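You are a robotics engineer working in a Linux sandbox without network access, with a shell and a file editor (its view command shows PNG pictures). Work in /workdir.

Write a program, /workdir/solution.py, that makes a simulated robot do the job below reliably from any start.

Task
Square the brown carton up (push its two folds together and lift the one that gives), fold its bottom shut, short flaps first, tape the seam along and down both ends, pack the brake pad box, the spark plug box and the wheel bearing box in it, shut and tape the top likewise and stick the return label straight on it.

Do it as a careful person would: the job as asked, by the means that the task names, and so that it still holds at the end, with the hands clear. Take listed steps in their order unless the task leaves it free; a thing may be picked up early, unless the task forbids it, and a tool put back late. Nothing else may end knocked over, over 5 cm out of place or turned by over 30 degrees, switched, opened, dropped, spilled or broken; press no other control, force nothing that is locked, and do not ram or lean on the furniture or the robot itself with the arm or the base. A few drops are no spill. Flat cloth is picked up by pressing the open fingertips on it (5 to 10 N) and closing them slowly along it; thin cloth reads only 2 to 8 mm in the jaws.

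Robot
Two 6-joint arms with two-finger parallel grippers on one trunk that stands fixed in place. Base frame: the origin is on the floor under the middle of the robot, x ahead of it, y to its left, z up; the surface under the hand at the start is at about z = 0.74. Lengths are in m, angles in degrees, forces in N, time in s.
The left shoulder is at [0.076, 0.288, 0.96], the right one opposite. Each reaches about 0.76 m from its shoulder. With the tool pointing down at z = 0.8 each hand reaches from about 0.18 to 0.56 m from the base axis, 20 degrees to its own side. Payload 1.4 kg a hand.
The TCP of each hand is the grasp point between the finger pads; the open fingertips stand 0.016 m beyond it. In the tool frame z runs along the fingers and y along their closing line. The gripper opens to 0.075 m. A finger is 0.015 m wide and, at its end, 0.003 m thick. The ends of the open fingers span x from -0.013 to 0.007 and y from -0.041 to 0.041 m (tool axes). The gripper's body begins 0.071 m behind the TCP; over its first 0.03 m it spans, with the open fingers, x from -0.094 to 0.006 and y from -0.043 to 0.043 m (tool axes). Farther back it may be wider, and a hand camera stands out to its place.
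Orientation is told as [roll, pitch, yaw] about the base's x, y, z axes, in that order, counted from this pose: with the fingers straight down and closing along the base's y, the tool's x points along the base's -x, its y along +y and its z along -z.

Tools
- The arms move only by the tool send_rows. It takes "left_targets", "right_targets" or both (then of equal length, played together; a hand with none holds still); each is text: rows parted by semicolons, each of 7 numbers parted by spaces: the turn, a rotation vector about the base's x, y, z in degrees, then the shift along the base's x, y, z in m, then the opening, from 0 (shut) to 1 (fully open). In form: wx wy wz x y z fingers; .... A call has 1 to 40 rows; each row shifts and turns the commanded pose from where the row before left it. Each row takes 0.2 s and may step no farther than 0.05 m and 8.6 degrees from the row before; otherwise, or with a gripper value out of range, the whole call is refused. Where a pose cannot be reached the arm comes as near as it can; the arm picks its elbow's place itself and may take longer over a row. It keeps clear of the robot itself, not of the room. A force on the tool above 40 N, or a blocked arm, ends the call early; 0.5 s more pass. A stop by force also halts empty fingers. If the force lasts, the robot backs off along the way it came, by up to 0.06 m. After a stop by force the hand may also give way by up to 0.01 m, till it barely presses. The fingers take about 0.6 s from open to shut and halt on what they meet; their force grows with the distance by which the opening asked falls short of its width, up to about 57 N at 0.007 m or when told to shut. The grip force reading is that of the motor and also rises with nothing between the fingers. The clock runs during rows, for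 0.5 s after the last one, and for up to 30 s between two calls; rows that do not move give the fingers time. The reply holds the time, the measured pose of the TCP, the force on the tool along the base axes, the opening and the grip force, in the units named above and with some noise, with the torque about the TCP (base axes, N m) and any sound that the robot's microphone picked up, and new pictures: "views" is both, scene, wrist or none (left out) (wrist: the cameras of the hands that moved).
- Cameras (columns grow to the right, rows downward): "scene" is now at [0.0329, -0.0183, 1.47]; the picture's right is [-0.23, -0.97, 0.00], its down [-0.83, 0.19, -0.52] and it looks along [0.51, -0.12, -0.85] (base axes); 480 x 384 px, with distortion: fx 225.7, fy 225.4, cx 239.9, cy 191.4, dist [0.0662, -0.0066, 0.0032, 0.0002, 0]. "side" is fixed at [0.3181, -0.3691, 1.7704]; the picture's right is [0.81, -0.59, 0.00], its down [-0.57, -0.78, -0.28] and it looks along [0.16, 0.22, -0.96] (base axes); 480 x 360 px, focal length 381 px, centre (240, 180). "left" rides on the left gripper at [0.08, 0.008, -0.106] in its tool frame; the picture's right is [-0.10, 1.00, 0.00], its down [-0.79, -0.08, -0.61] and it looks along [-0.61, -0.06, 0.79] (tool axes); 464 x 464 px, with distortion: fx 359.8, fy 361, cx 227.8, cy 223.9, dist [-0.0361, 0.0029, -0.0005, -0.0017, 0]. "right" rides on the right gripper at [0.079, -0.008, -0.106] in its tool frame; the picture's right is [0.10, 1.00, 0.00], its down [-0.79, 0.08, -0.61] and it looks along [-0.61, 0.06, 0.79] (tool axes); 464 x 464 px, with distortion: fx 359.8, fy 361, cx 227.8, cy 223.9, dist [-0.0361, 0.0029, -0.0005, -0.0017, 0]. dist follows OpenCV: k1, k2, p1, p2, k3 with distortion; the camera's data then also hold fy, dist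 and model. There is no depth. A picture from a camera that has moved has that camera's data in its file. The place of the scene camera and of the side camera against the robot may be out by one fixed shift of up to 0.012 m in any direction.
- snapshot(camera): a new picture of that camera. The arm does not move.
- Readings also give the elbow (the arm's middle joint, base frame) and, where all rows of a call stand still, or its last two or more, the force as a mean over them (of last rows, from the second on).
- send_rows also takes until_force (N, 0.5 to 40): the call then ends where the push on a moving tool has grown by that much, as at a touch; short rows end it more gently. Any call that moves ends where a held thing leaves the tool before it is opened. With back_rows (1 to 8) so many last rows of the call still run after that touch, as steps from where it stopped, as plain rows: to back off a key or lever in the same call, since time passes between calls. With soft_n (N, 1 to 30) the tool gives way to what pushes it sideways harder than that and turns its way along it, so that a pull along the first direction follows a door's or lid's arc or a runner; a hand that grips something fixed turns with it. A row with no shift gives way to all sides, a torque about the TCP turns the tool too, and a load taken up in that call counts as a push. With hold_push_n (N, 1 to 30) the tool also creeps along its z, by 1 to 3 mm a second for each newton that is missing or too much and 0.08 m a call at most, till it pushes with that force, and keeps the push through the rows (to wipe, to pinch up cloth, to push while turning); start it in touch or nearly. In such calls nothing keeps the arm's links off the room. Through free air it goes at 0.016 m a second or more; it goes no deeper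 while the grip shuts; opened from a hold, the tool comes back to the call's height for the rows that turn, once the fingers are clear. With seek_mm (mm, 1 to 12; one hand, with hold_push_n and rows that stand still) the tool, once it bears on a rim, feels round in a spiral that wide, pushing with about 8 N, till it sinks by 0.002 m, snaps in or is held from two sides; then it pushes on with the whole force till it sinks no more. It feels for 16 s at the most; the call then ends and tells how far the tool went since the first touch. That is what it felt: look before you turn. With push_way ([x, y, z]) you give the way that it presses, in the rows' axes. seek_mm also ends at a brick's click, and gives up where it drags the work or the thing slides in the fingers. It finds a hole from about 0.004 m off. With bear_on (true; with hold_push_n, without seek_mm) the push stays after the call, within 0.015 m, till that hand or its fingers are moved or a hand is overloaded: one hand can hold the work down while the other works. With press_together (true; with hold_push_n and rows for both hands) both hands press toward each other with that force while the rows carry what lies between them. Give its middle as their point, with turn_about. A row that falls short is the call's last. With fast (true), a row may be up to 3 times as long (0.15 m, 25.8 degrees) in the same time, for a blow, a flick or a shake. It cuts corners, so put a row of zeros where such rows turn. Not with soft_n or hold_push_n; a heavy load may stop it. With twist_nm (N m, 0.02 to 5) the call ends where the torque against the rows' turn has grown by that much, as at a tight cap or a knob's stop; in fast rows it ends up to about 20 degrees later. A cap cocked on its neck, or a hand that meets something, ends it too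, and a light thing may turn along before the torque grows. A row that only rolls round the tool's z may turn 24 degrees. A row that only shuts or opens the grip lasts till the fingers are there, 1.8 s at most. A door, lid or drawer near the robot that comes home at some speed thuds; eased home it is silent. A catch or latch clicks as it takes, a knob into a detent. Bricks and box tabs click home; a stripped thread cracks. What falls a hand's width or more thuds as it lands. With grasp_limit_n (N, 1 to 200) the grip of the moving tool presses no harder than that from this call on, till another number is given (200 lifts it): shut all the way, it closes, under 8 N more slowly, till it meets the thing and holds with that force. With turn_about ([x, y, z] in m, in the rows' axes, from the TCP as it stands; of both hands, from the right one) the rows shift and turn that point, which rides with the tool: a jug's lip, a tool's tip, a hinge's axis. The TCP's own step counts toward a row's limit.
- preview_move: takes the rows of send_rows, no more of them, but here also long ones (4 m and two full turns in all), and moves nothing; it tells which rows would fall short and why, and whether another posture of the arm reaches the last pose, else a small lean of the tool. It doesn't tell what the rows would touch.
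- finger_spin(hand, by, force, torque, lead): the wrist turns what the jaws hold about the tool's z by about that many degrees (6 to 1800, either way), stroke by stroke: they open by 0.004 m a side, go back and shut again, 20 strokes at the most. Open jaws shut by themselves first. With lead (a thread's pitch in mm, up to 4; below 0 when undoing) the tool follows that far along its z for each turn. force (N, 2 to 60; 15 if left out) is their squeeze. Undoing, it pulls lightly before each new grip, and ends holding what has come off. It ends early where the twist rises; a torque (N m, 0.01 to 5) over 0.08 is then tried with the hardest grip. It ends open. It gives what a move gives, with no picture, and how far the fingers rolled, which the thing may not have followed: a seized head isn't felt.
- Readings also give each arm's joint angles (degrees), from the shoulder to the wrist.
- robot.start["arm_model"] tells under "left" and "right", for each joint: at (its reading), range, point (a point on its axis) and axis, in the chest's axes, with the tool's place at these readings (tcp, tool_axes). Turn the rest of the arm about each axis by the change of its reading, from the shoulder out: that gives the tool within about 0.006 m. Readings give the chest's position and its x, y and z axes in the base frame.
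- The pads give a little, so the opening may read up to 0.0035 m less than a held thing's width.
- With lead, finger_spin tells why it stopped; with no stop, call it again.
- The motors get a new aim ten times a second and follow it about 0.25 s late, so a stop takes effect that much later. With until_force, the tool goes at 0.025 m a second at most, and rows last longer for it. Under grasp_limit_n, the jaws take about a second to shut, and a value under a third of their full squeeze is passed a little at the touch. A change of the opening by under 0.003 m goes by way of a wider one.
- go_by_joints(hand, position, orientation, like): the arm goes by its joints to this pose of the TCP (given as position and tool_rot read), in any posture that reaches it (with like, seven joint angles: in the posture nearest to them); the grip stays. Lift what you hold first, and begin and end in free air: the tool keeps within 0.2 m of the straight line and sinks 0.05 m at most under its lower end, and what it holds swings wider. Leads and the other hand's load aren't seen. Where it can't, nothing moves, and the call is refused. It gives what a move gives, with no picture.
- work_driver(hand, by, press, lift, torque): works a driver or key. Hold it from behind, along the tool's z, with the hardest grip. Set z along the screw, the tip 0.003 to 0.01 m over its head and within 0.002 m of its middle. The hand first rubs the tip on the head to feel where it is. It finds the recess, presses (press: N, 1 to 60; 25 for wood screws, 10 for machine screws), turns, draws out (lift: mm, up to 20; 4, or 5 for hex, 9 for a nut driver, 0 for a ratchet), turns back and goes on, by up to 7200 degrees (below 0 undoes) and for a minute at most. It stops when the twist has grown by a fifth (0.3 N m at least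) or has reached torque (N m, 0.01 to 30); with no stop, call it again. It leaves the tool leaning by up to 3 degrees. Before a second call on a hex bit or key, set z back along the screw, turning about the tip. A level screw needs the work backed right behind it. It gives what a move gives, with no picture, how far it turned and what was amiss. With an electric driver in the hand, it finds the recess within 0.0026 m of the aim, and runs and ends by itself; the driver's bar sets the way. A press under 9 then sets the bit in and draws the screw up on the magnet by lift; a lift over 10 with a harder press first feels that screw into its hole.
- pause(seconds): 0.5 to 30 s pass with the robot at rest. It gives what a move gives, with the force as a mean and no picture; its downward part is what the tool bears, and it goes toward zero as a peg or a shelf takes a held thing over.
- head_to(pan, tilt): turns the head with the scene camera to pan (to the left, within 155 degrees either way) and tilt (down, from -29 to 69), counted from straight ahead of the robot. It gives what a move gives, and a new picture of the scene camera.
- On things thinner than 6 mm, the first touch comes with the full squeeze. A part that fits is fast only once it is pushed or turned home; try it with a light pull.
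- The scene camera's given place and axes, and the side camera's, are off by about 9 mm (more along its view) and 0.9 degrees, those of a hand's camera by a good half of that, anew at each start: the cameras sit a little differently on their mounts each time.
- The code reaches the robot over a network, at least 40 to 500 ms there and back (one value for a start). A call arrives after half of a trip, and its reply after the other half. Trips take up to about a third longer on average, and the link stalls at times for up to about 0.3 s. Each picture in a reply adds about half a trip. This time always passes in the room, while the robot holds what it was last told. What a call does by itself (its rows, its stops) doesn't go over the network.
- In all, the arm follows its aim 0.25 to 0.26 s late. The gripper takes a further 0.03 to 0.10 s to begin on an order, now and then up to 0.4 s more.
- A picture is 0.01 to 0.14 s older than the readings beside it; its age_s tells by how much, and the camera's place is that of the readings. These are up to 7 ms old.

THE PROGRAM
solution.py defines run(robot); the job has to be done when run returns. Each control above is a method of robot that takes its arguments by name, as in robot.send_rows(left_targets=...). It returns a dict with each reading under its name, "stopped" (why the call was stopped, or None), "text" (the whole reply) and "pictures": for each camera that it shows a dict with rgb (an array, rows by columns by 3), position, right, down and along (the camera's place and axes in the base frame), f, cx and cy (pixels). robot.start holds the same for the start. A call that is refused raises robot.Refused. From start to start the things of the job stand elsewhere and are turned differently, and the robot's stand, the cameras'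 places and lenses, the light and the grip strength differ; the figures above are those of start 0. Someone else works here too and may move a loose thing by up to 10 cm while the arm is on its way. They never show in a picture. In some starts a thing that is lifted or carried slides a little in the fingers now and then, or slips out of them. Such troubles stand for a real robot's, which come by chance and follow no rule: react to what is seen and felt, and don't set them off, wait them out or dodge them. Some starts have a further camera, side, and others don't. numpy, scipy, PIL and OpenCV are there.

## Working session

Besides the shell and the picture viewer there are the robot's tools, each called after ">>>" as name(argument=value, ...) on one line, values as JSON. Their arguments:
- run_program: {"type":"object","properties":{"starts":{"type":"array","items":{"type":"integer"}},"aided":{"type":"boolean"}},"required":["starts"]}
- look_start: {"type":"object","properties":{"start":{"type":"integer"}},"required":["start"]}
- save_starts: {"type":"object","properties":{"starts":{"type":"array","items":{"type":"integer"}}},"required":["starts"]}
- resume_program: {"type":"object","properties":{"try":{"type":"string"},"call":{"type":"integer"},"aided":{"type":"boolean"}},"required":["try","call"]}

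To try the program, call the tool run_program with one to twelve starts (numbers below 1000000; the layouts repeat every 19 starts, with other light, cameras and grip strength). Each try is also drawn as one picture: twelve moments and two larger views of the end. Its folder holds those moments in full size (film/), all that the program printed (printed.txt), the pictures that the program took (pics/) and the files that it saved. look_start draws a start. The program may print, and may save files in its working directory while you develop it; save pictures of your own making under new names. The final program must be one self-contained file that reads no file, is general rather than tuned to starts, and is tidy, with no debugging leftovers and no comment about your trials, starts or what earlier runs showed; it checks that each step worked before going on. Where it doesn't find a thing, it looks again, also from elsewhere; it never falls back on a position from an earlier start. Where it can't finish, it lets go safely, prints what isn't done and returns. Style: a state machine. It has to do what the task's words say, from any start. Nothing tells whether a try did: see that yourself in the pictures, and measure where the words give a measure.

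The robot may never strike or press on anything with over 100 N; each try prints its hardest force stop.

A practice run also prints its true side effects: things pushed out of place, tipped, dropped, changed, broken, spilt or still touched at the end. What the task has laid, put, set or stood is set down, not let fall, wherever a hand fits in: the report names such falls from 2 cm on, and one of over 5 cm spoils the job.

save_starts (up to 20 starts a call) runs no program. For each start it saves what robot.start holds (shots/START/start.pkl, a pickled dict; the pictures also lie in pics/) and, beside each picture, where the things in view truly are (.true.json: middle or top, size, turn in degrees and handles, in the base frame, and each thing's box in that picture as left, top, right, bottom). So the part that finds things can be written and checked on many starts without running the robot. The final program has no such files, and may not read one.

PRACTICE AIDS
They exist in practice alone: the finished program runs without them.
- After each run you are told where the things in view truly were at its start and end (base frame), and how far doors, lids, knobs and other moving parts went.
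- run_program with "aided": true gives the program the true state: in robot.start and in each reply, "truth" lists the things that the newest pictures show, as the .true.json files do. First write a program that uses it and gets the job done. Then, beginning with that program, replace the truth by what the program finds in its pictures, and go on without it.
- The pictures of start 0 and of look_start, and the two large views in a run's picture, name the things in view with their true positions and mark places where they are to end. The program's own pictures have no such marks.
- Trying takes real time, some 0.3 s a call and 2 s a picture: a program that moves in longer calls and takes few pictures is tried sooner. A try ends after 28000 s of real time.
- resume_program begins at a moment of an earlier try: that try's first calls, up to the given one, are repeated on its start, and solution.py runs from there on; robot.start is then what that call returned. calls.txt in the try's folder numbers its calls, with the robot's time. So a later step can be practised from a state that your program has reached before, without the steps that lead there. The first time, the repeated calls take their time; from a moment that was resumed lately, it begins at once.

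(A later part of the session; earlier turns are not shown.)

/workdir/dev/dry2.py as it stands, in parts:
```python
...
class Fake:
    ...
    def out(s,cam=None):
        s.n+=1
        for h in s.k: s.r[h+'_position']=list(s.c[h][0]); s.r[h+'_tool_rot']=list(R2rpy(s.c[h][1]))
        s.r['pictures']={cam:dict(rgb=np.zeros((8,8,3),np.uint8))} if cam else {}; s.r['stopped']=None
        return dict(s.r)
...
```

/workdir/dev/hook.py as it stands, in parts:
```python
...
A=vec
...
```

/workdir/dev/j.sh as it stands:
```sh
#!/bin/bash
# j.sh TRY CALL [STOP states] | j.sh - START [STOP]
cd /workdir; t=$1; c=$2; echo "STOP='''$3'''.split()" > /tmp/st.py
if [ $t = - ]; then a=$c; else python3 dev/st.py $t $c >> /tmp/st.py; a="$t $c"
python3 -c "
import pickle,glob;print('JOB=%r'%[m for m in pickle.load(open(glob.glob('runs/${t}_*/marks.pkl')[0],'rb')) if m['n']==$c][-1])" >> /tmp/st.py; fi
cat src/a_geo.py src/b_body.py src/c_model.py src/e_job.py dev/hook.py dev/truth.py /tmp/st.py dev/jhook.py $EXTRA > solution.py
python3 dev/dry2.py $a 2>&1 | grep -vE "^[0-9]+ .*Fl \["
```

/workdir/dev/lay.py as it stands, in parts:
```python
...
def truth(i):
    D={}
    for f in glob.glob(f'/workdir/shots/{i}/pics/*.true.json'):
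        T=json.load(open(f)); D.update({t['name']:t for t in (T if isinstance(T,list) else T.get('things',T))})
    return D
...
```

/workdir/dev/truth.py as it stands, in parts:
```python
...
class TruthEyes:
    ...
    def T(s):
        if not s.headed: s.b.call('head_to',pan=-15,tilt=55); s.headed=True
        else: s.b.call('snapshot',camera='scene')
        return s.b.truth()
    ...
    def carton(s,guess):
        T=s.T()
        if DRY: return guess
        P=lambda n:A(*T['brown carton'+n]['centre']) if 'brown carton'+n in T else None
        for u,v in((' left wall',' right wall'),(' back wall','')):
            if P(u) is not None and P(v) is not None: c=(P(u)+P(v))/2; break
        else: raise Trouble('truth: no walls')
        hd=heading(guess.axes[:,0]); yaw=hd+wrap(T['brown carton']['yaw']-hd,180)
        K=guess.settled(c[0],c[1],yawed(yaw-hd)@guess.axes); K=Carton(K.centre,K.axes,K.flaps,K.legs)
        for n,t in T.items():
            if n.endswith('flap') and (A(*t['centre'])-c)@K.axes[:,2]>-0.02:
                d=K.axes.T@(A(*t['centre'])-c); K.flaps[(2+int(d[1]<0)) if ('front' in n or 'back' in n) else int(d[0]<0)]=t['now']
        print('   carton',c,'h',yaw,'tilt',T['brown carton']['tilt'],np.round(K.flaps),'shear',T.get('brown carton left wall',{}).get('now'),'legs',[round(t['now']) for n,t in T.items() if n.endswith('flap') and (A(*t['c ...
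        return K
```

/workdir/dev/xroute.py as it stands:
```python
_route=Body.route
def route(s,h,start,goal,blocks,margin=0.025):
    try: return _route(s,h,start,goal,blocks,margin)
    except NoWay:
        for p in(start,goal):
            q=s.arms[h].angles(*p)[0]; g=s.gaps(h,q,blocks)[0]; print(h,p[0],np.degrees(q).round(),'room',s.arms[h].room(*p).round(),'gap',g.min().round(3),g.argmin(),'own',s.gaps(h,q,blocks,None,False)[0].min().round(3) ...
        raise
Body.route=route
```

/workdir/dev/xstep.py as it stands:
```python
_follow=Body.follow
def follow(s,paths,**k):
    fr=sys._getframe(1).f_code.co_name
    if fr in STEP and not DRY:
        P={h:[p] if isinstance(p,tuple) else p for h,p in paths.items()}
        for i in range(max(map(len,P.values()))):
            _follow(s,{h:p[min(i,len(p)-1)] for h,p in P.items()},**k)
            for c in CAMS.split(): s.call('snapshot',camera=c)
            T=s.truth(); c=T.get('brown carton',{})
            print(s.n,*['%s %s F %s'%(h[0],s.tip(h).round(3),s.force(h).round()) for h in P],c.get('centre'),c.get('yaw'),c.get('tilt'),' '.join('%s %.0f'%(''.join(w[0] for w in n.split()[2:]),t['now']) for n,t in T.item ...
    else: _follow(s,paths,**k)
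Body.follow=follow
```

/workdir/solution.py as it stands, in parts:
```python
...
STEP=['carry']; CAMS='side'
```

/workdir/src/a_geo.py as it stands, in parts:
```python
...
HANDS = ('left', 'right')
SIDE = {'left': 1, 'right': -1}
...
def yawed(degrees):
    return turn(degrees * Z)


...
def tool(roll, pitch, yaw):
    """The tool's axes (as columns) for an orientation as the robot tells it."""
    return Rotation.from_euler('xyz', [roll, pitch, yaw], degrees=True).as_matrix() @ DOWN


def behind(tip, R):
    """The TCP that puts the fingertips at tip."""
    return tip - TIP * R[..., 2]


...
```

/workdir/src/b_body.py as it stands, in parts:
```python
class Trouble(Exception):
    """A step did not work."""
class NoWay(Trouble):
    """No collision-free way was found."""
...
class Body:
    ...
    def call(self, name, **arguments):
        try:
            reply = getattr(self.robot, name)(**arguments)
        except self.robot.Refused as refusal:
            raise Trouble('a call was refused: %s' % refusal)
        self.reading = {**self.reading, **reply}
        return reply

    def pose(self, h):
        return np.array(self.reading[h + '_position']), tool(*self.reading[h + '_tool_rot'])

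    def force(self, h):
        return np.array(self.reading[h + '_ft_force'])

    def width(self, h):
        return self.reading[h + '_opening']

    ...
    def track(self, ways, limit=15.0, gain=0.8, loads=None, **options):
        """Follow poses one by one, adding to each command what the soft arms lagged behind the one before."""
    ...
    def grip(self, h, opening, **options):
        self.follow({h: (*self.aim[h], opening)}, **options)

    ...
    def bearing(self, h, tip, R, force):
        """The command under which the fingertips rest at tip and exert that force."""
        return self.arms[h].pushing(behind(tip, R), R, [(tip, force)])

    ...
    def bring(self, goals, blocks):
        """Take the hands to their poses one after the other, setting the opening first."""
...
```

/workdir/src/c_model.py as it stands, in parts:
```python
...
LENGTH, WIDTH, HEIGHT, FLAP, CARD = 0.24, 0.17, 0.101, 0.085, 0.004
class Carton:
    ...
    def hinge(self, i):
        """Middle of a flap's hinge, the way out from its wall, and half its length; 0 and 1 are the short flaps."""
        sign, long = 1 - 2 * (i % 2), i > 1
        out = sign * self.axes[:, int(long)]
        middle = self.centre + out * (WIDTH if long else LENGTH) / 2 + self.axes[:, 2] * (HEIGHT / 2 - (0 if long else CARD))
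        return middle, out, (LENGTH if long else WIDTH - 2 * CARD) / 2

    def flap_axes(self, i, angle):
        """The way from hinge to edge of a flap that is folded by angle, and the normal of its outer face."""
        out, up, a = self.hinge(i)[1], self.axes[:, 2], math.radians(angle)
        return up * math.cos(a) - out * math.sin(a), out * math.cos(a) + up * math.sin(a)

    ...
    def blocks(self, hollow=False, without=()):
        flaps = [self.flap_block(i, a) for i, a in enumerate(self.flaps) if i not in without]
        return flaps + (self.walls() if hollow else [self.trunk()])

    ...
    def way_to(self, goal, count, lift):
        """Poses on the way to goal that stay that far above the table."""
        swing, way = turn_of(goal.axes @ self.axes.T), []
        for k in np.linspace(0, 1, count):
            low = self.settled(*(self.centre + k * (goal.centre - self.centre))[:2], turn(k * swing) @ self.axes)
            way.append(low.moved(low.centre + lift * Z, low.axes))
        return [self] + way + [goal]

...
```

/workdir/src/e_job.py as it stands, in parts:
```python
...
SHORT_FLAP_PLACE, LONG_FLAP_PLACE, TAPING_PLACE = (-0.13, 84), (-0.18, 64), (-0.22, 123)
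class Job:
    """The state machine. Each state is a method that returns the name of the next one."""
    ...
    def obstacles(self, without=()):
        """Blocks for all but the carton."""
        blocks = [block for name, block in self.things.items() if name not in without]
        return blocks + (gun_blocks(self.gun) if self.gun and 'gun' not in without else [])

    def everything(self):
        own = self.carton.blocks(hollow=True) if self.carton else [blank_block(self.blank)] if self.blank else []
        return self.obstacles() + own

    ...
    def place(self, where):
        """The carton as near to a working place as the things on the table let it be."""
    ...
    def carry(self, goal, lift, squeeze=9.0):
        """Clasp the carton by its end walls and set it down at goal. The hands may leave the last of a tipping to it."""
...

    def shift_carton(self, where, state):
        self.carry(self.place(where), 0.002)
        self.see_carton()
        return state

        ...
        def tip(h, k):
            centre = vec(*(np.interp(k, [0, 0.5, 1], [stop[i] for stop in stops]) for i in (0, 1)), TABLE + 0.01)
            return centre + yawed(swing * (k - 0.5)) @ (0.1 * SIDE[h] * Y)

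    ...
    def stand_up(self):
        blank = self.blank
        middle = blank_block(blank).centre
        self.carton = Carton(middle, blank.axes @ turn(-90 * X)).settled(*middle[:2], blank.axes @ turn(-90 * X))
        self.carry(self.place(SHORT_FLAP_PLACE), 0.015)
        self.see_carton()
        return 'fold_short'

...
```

>>> resume_program(try="044_start14", call=33, aided=true)

```text
start 14: the program ran to its end; ended at 127 s after 29 calls; force stops 0; side effects: none; picture: runs/045_start14/film.png
truly, at the start (base frame, m): brown carton middle [0.46, -0.06, 0.742], turned -90.0 degrees; brake pad box middle [0.321, 0.267, 0.757], turned -93.0 degrees; brown carton inside top [0.415, -0.06, 0.828], turned -90.0 degrees; spark plug box middle [0.365, 0.119, 0.753], turned -65.0 degrees; wheel bearing box middle [0.545, 0.323, 0.752], turned 61.0 degrees; return label middle [0.585, 0.19, 0.815], turned -90.0 degrees; brown carton front bottom flap middle [0.366, -0.06, 0.742], turned to 0.0 degrees (shut 90.0, open 0.0); brown carton left bottom flap middle [0.37, -0.025, 0.749], turned to 0.0 degrees (shut 90.0, open 0.0); brown carton back bottom flap middle [0.366, -0.23, 0.752], turned to 0.0 degrees (shut 90.0, open 0.0); brown carton left wall middle [0.46, -0.025, 0.749], turned to 2.0 degrees (shut 90.0, open 0.0); brown carton back wall middle [0.46, -0.23, 0.752], turned to 178.0 degrees (shut 90.0, open 0.0); brown carton left top flap middle [0.55, -0.025, 0.749], turned to 0.0 degrees (shut 90.0, open 0.0); brown carton front top flap middle [0.554, -0.06, 0.742], turned to 0.0 degrees (shut 90.0, open 0.0); label feeder middle [0.611, 0.19, 0.777], turned -90.0 degrees; brown carton back top flap middle [0.554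, -0.23, 0.752], turned to 0.0 degrees (shut 90.0, open 0.0)
truly, at the end (base frame, m): brown carton middle [0.37, -0.135, 0.876], turned -63.0 degrees; brake pad box middle [0.321, 0.267, 0.757], turned -93.0 degrees; brown carton inside top [0.448, -0.095, 0.921], turned -63.0 degrees; spark plug box middle [0.365, 0.12, 0.753], turned -66.0 degrees; wheel bearing box middle [0.545, 0.323, 0.752], turned 61.0 degrees; return label middle [0.585, 0.19, 0.815], turned -90.0 degrees; red tape gun middle [0.484, -0.481, 0.769], turned 10.0 degrees; yellow filter element middle [0.02, 0.875, 0.769], turned 0.0 degrees
truly, parts that move: brown carton front bottom flap turns from 90 (shut) to 0 (open) degrees: 0 at the start, 0 to 1.2 on the way, 0.7 at the end; brown carton left bottom flap turns from 90 (shut) to 0 (open) degrees: 0 at the start, 0 to 1.6 on the way, 1.4 at the end; brown carton back bottom flap turns from 90 (shut) to 0 (open) degrees: 0 at the start, 0 to 0.1 on the way, 0.1 at the end; brown carton left wall turns from 90 (shut) to 0 (open) degrees: 2 at the start, 2 to 135 on the way, 61.9 at the end; brown carton back wall turns from 90 (shut) to 0 (open) degrees: 178 at the start, 45 to 178 on the way, 118.1 at the end; brown carton left top flap turns from 90 (shut) to 0 (open) degrees: 0 at the start, 0 to 0 on the way, 0 at the end; brown carton front top flap turns from 90 (shut) to 0 (open) degrees: 0 at the start, -2.6 to 1.3 on the way, -2.6 at the end; brown carton back top flap turns from 90 (shut) to 0 (open) degrees: 0 at the start, -0.1 to 2.4 on the way, 1.3 at the end
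## 33 stand_up
   clasp 1.28 [(array([-0.91,  0.21, -0.37]), 0.65), (array([ 0.64,  0.13, -0.75]), 0.65)] [0. 0. 0.]
39 l [ 0.447 -0.04   0.832] F [-2.  8.  1.] r [ 0.455 -0.281  0.825] F [ 1. -6. -1.] [0.472, -0.144, 0.742] -82.0 0 lw 85 bw 95
41 l [ 0.448 -0.041  0.838] F [-1.  6. -2.] r [ 0.457 -0.281  0.839] F [ 2. -6. -2.] [0.472, -0.145, 0.751] -81.0 2 lw 82 bw 98
43 l [ 0.442 -0.053  0.902] F [-1.  2. -0.] r [ 0.438 -0.259  0.884] F [ 0. -2. -1.] [0.43, -0.12, 0.831] -69.0 33 lw 46 bw 134
45 l [ 0.436 -0.049  0.921] F [-2.  1. -2.] r [ 0.43 -0.25  0.91] F [ 0. -1. -2.] [0.407, -0.117, 0.855] -65.0 48 lw 46 rw 46 bw 134
47 l [ 0.441 -0.044  0.947] F [-3.  2. -0.] r [ 0.428 -0.243  0.932] F [-1. -0. -1.] [0.368, -0.135, 0.876] -57.0 90 lw 50 rw 50 bw 130
49 l [ 0.437 -0.038  0.939] F [-4.  1.  1.] r [ 0.422 -0.238  0.935] F [-2.  0.  1.] [0.37, -0.13, 0.876] -58.0 90 lw 50 rw 50 bw 130
51 l [ 0.432 -0.034  0.911] F [-4.  0. -1.] r [ 0.424 -0.234  0.926] F [-1. -1.  3.] [0.373, -0.127, 0.876] -58.0 90 lw 49 rw 49 bw 131
53 l [ 0.431 -0.033  0.902] F [-1. -0.  0.] r [ 0.425 -0.232  0.925] F [-1. -2.  9.] [0.374, -0.124, 0.876] -58.0 90 lw 49 rw 49 bw 131
55 l [ 0.432 -0.033  0.897] F [-0. -1.  1.] r [ 0.427 -0.23   0.924] F [-0. -3.  9.] [0.375, -0.123, 0.876] -58.0 90 lw 48 rw 48 bw 132
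57 l [ 0.445 -0.01   0.886] F [-0. -0.  1.] r [ 0.418 -0.251  0.882] F [-0.  0.  1.] [0.37, -0.135, 0.876] -63.0 90 lw 62 rw 62 bw 118
59 l [0.445 0.02  0.881] F [-4. -1. -0.] r [ 0.416 -0.282  0.877] F [-1.  2.  0.] [0.37, -0.135, 0.876] -63.0 90 lw 62 rw 62 bw 118
TROUBLE 62 truth: no walls [] [762, 579, 919]
```

```bash
cd /workdir && cat > /tmp/e.py <<'E'
def say(s,tag):
    s.call('snapshot',camera='side'); T=s.truth(); c=T.get('brown carton',{})
    print(s.n,tag,*['%s %s F %s'%(h[0],s.tip(h).round(3),s.force(h).round()) for h in HANDS],c.get('centre'),c.get('yaw'),c.get('tilt'),' '.join('%s %.0f'%(''.join(w[0] for w in n.split()[2:]),t['now']) for n,t in T.items() if 'now' in t and abs(t['now'])>2.5))
def stand_up(self):
    body=self.body; c=A(0.459,-0.156,0.828)
    def hold(F,gap=0,dz=0,dx=0):
        return {h:(*body.bearing(h,c+A(dx*SIDE[h],SIDE[h]*(0.123+gap),dz),tool(-40*SIDE[h],-15,0),-SIDE[h]*F*Y+0.5*Z*(dz>0)),0) for h in HANDS}
    body.bring(hold(0,0.03),self.everything()); body.track([hold(0,0.02),hold(0,0.012)],step=0.015); say(body,'near')
    body.follow(hold(6),step=0.01,swing=3,rest=1); say(body,'sq')
    body.follow(hold(6,dz=0.03),step=0.01,swing=3,rest=1); say(body,'up')
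    for i in range(2): body.call('pause',seconds=4); say(body,'wait')
    for dx in(0.012,0.024,0.036,0.048): body.follow(hold(6,dz=0.03,dx=dx),step=0.01,swing=3,rest=1); say(body,dx)
    return 'end'
Job.stand_up=stand_up
E
EXTRA="/tmp/e.py" dev/j.sh 044 33 "fold_short"| tail -3 | cut -c1-300
```

```text
52 0.036 l [ 0.489 -0.06   0.876] F [ 0. -1. -0.] r [ 0.417 -0.256  0.867] F [ 0. -1.  1.] [0.459, -0.149, 0.742] -90.0 0 
54 0.048 l [ 0.5   -0.06   0.875] F [ 0. -1. -0.] r [ 0.405 -0.257  0.867] F [ 0. -1.  1.] [0.459, -0.149, 0.742] -90.0 0 
## 54 end
```

>>> resume_program(try="044_start14", call=33, aided=true)

```text
start 14: the program ran to its end; ended at 113 s after 21 calls; force stops 0; side effects: rt carton right is still touched; rt carton left is still touched; rt carton right top is still touched; picture: runs/046_start14/film.png
truly, at the start (base frame, m): brown carton middle [0.46, -0.06, 0.742], turned -90.0 degrees; brake pad box middle [0.321, 0.267, 0.757], turned -93.0 degrees; brown carton inside top [0.415, -0.06, 0.828], turned -90.0 degrees; spark plug box middle [0.365, 0.119, 0.753], turned -65.0 degrees; wheel bearing box middle [0.545, 0.323, 0.752], turned 61.0 degrees; return label middle [0.585, 0.19, 0.815], turned -90.0 degrees; brown carton front bottom flap middle [0.366, -0.06, 0.742], turned to 0.0 degrees (shut 90.0, open 0.0); brown carton left bottom flap middle [0.37, -0.025, 0.749], turned to 0.0 degrees (shut 90.0, open 0.0); brown carton back bottom flap middle [0.366, -0.23, 0.752], turned to 0.0 degrees (shut 90.0, open 0.0); brown carton left wall middle [0.46, -0.025, 0.749], turned to 2.0 degrees (shut 90.0, open 0.0); brown carton back wall middle [0.46, -0.23, 0.752], turned to 178.0 degrees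 (shut 90.0, open 0.0); brown carton left top flap middle [0.55, -0.025, 0.749], turned to 0.0 degrees (shut 90.0, open 0.0); brown carton front top flap middle [0.554, -0.06, 0.742], turned to 0.0 degrees (shut 90.0, open 0.0); label feeder middle [0.611, 0.19, 0.777], turned -90.0 degrees; brown carton back top flap middle [0.554, -0.23, 0.752], turned to 0.0 degrees (shut 90.0, open 0.0)
truly, at the end (base frame, m): brown carton middle [0.45, -0.136, 0.754], turned -106.0 degrees; brake pad box middle [0.321, 0.267, 0.757], turned -93.0 degrees; spark plug box middle [0.365, 0.12, 0.753], turned -66.0 degrees; wheel bearing box middle [0.545, 0.323, 0.752], turned 61.0 degrees; return label middle [0.585, 0.19, 0.815], turned -90.0 degrees; brown carton right wall middle [0.412, -0.264, 0.851], turned to 75.5 degrees (shut 90.0, open 0.0); brown carton left wall middle [0.48, -0.032, 0.828], turned to 75.5 degrees (shut 90.0, open 0.0); brown carton right bottom flap middle [0.326, -0.239, 0.851], turned to -0.1 degrees (shut 90.0, open 0.0); brown carton left top flap middle [0.567, -0.057, 0.828], turned to 0.0 degrees (shut 90.0, open 0.0); brown carton right top flap middle [0.499, -0.288, 0.851], turned to 2.1 degrees (shut 90.0, open 0.0); brown carton left bottom flap middle [0.394, -0.006, 0.828], turned to 0.0 degrees (shut 90.0, open 0.0); brown carton back wall middle [0.442, -0.16, 0.925], turned to 104.5 degrees (shut 90.0, open 0.0); brown carton back top flap middle [0.532, -0.187, 0.925], turned to 0.1 degrees (shut 90.0, open 0.0); brown carton back bottom flap middle [0.352, -0.134, 0.925], turned to 0.1 degrees (shut 90.0, open 0.0); brown carton front bottom flap middle [0.36, -0.109, 0.754], turned to 0.9 degrees (shut 90.0, open 0.0); red tape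 gun middle [0.484, -0.481, 0.769], turned 10.0 degrees
truly, parts that move: brown carton front bottom flap turns from 90 (shut) to 0 (open) degrees: 0 at the start, 0 to 1 on the way, 0.9 at the end; brown carton left bottom flap turns from 90 (shut) to 0 (open) degrees: 0 at the start, 0 to 0 on the way, 0 at the end; brown carton back bottom flap turns from 90 (shut) to 0 (open) degrees: 0 at the start, 0 to 0.1 on the way, 0.1 at the end; brown carton left wall turns from 90 (shut) to 0 (open) degrees: 2 at the start, 2 to 84.5 on the way, 75.5 at the end; brown carton back wall turns from 90 (shut) to 0 (open) degrees: 178 at the start, 95.5 to 178 on the way, 104.5 at the end; brown carton left top flap turns from 90 (shut) to 0 (open) degrees: 0 at the start, 0 to 0 on the way, 0 at the end; brown carton front top flap turns from 90 (shut) to 0 (open) degrees: 0 at the start, 0 to 0 on the way, 0 at the end; brown carton back top flap turns from 90 (shut) to 0 (open) degrees: 0 at the start, 0 to 0.1 on the way, 0.1 at the end
## 33 stand_up
38 near l [ 0.456 -0.02   0.828] F [-3.  1.  1.] r [ 0.457 -0.292  0.826] F [ 1. -1.  1.] [0.459, -0.149, 0.742] -90.0 0 lw 84 bw 96
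40 sq l [ 0.454 -0.036  0.835] F [-3.  6.  0.] r [ 0.456 -0.277  0.826] F [ 2. -5.  0.] [0.457, -0.13, 0.744] -89.0 1 lw 74 bw 106
42 up l [ 0.45  -0.035  0.841] F [-0.  4. -2.] r [ 0.454 -0.275  0.848] F [ 1. -4. -1.] [0.45, -0.128, 0.758] -89.0 6 lw 69 bw 111
44 wait l [ 0.449 -0.034  0.842] F [-1.  5. -2.] r [ 0.455 -0.274  0.85 ] F [ 1. -5. -1.] [0.45, -0.128, 0.759] -88.0 6 lw 69 bw 111
46 wait l [ 0.448 -0.034  0.842] F [-2.  5. -3.] r [ 0.455 -0.274  0.85 ] F [ 1. -6. -2.] [0.45, -0.128, 0.759] -88.0 6 lw 69 bw 111
48 0.012 l [ 0.464 -0.034  0.857] F [-3.  7. -1.] r [ 0.447 -0.275  0.854] F [ 2. -6. -1.] [0.454, -0.128, 0.769] -94.0 5 lw 72 bw 108
50 0.024 l [ 0.48  -0.035  0.865] F [-3.  7. -0.] r [ 0.432 -0.275  0.853] F [ 2. -5. -2.] [0.452, -0.135, 0.771] -101.0 8 lw 79 bw 101
52 0.036 l [ 0.494 -0.041  0.87 ] F [-4.  4. -1.] r [ 0.417 -0.271  0.856] F [ 3. -4.  0.] [0.46, -0.138, 0.753] -105.0 5 lw 75 bw 105
54 0.048 l [ 0.512 -0.048  0.88 ] F [-3.  4.  0.] r [ 0.403 -0.267  0.858] F [ 2. -3. -1.] [0.45, -0.136, 0.754] -106.0 6 lw 76 bw 104
## 54 end
```

```bash
cd /workdir
python - <<'E'
s=open('src/e_job.py').read()
s=s.replace('''    def shift_carton(self, where, state):
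        self.carry(self.place(where), 0.002)
''','''    def carry_by_flap(self, goal):
        """Take the empty carton to goal by a long flap; a clasp would crush it while it is open at both ends."""
        body, way = self.body, self.carton.way_to(goal, 6, 0.012)

        def pinching(pose, i, slant, bend, depth=0.035):
            radial, normal = pose.flap_axes(i, bend)
            z = pose.axes[:, 0] * math.sin(math.radians(slant)) - radial * math.cos(math.radians(slant))
            y = normal * (1 if i == 2 else -1)
            R = np.column_stack([np.cross(y, z), y, z])
            return behind(pose.hinge(i)[0] - 0.01 * pose.axes[:, 0] + (FLAP - depth) * radial, R), R

        grips = [(i, slant, bend) for bend in (0, 8, 16, 24) for i in (2, 3) for slant in (40, 30, 50, 58)]
        shares = np.r_[0, np.linspace(0, 1, 6) ** 2, 1]
        poses = [[pinching(pose, i, slant, bend * k) for pose, k in zip(way, shares)] for i, slant, bend in grips]
        p, R = (np.array([[pose[k] for pose in path] for path in poses]) for k in (0, 1))
        worth = body.worth('right', p, R, [self.obstacles() + pose.blocks(without=(2, 3)) for pose in way], 0.5, margin=0.01)
        best = np.argmax(worth > worth.max() - 0.15)
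        print('   pinch', grips[best], worth[best].round(2))  # DEV
        if worth[best] < 0:
            raise NoWay('the hand has no room at the long flaps')
        (i, slant, bend), path = grips[best], poses[best]
        body.bring({'right': (*pinching(way[0], i, slant, 0, -0.025), 0.7)}, self.everything())
        body.track([{'right': pinching(way[0], i, slant, 0, depth)} for depth in (-0.015, 0.015, 0.035)], step=0.02)
        body.grip('right', 0, grasp_limit_n=30)
        if body.width('right') < 0.0008:
            raise Trouble('the hand missed the flap')
        self.carton = goal
        body.follow({'right': path[1:-1]}, step=0.02, swing=5)
        body.track([{'right': path[-2]}, {'right': (path[-1][0] - 0.004 * Z, path[-1][1])}], step=0.008)
        body.grip('right', 0.7, grasp_limit_n=200)
        body.follow({'right': pinching(goal, i, slant, bend / 2, -0.03)}, step=0.02)

    def shift_carton(self, where, state):
        if self.face == 'bottom' and max(self.carton.flaps[:2]) < 80:
            self.carry_by_flap(self.place(where))
        else:
            self.carry(self.place(where), 0.002)
''').replace("        self.carry(self.place(SHORT_FLAP_PLACE), 0.015)\n","        self.carry_by_flap(self.place(SHORT_FLAP_PLACE))\n")
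open('src/e_job.py','w').write(s)
s=open('dev/truth.py').read()
s=s.replace("""        else: raise Trouble('truth: no walls')""","""        else: c=P('')+0.085*np.sign((guess.centre-P(''))@yawed(T['brown carton']['yaw'])[:,1])*yawed(T['brown carton']['yaw'])[:,1]""")
open('dev/truth.py','w').write(s)
s=open('dev/dry2.py').read()
s=s.replace("        s.r['pictures']=","        s.r['left_opening']=s.r['right_opening']=0.02\n        s.r['pictures']=")
open('dev/dry2.py','w').write(s)
E
EXTRA=dev/xroute.py dev/j.sh 044 33 "tape"| tail -18 | cut -c1-300
```

```text
## 33 stand_up
   pinch (3, 58, 0) -9.83
TROUBLE 33 the hand has no room at the long flaps [] [796, 671]
```

```bash
cd /workdir; ls; wc -l src/*
```

```text
dev
pics
runs
shots
solution.py
src
start0
v
  185 src/a_geo.py
  214 src/b_body.py
  138 src/c_model.py
  340 src/e_job.py
  877 total
```

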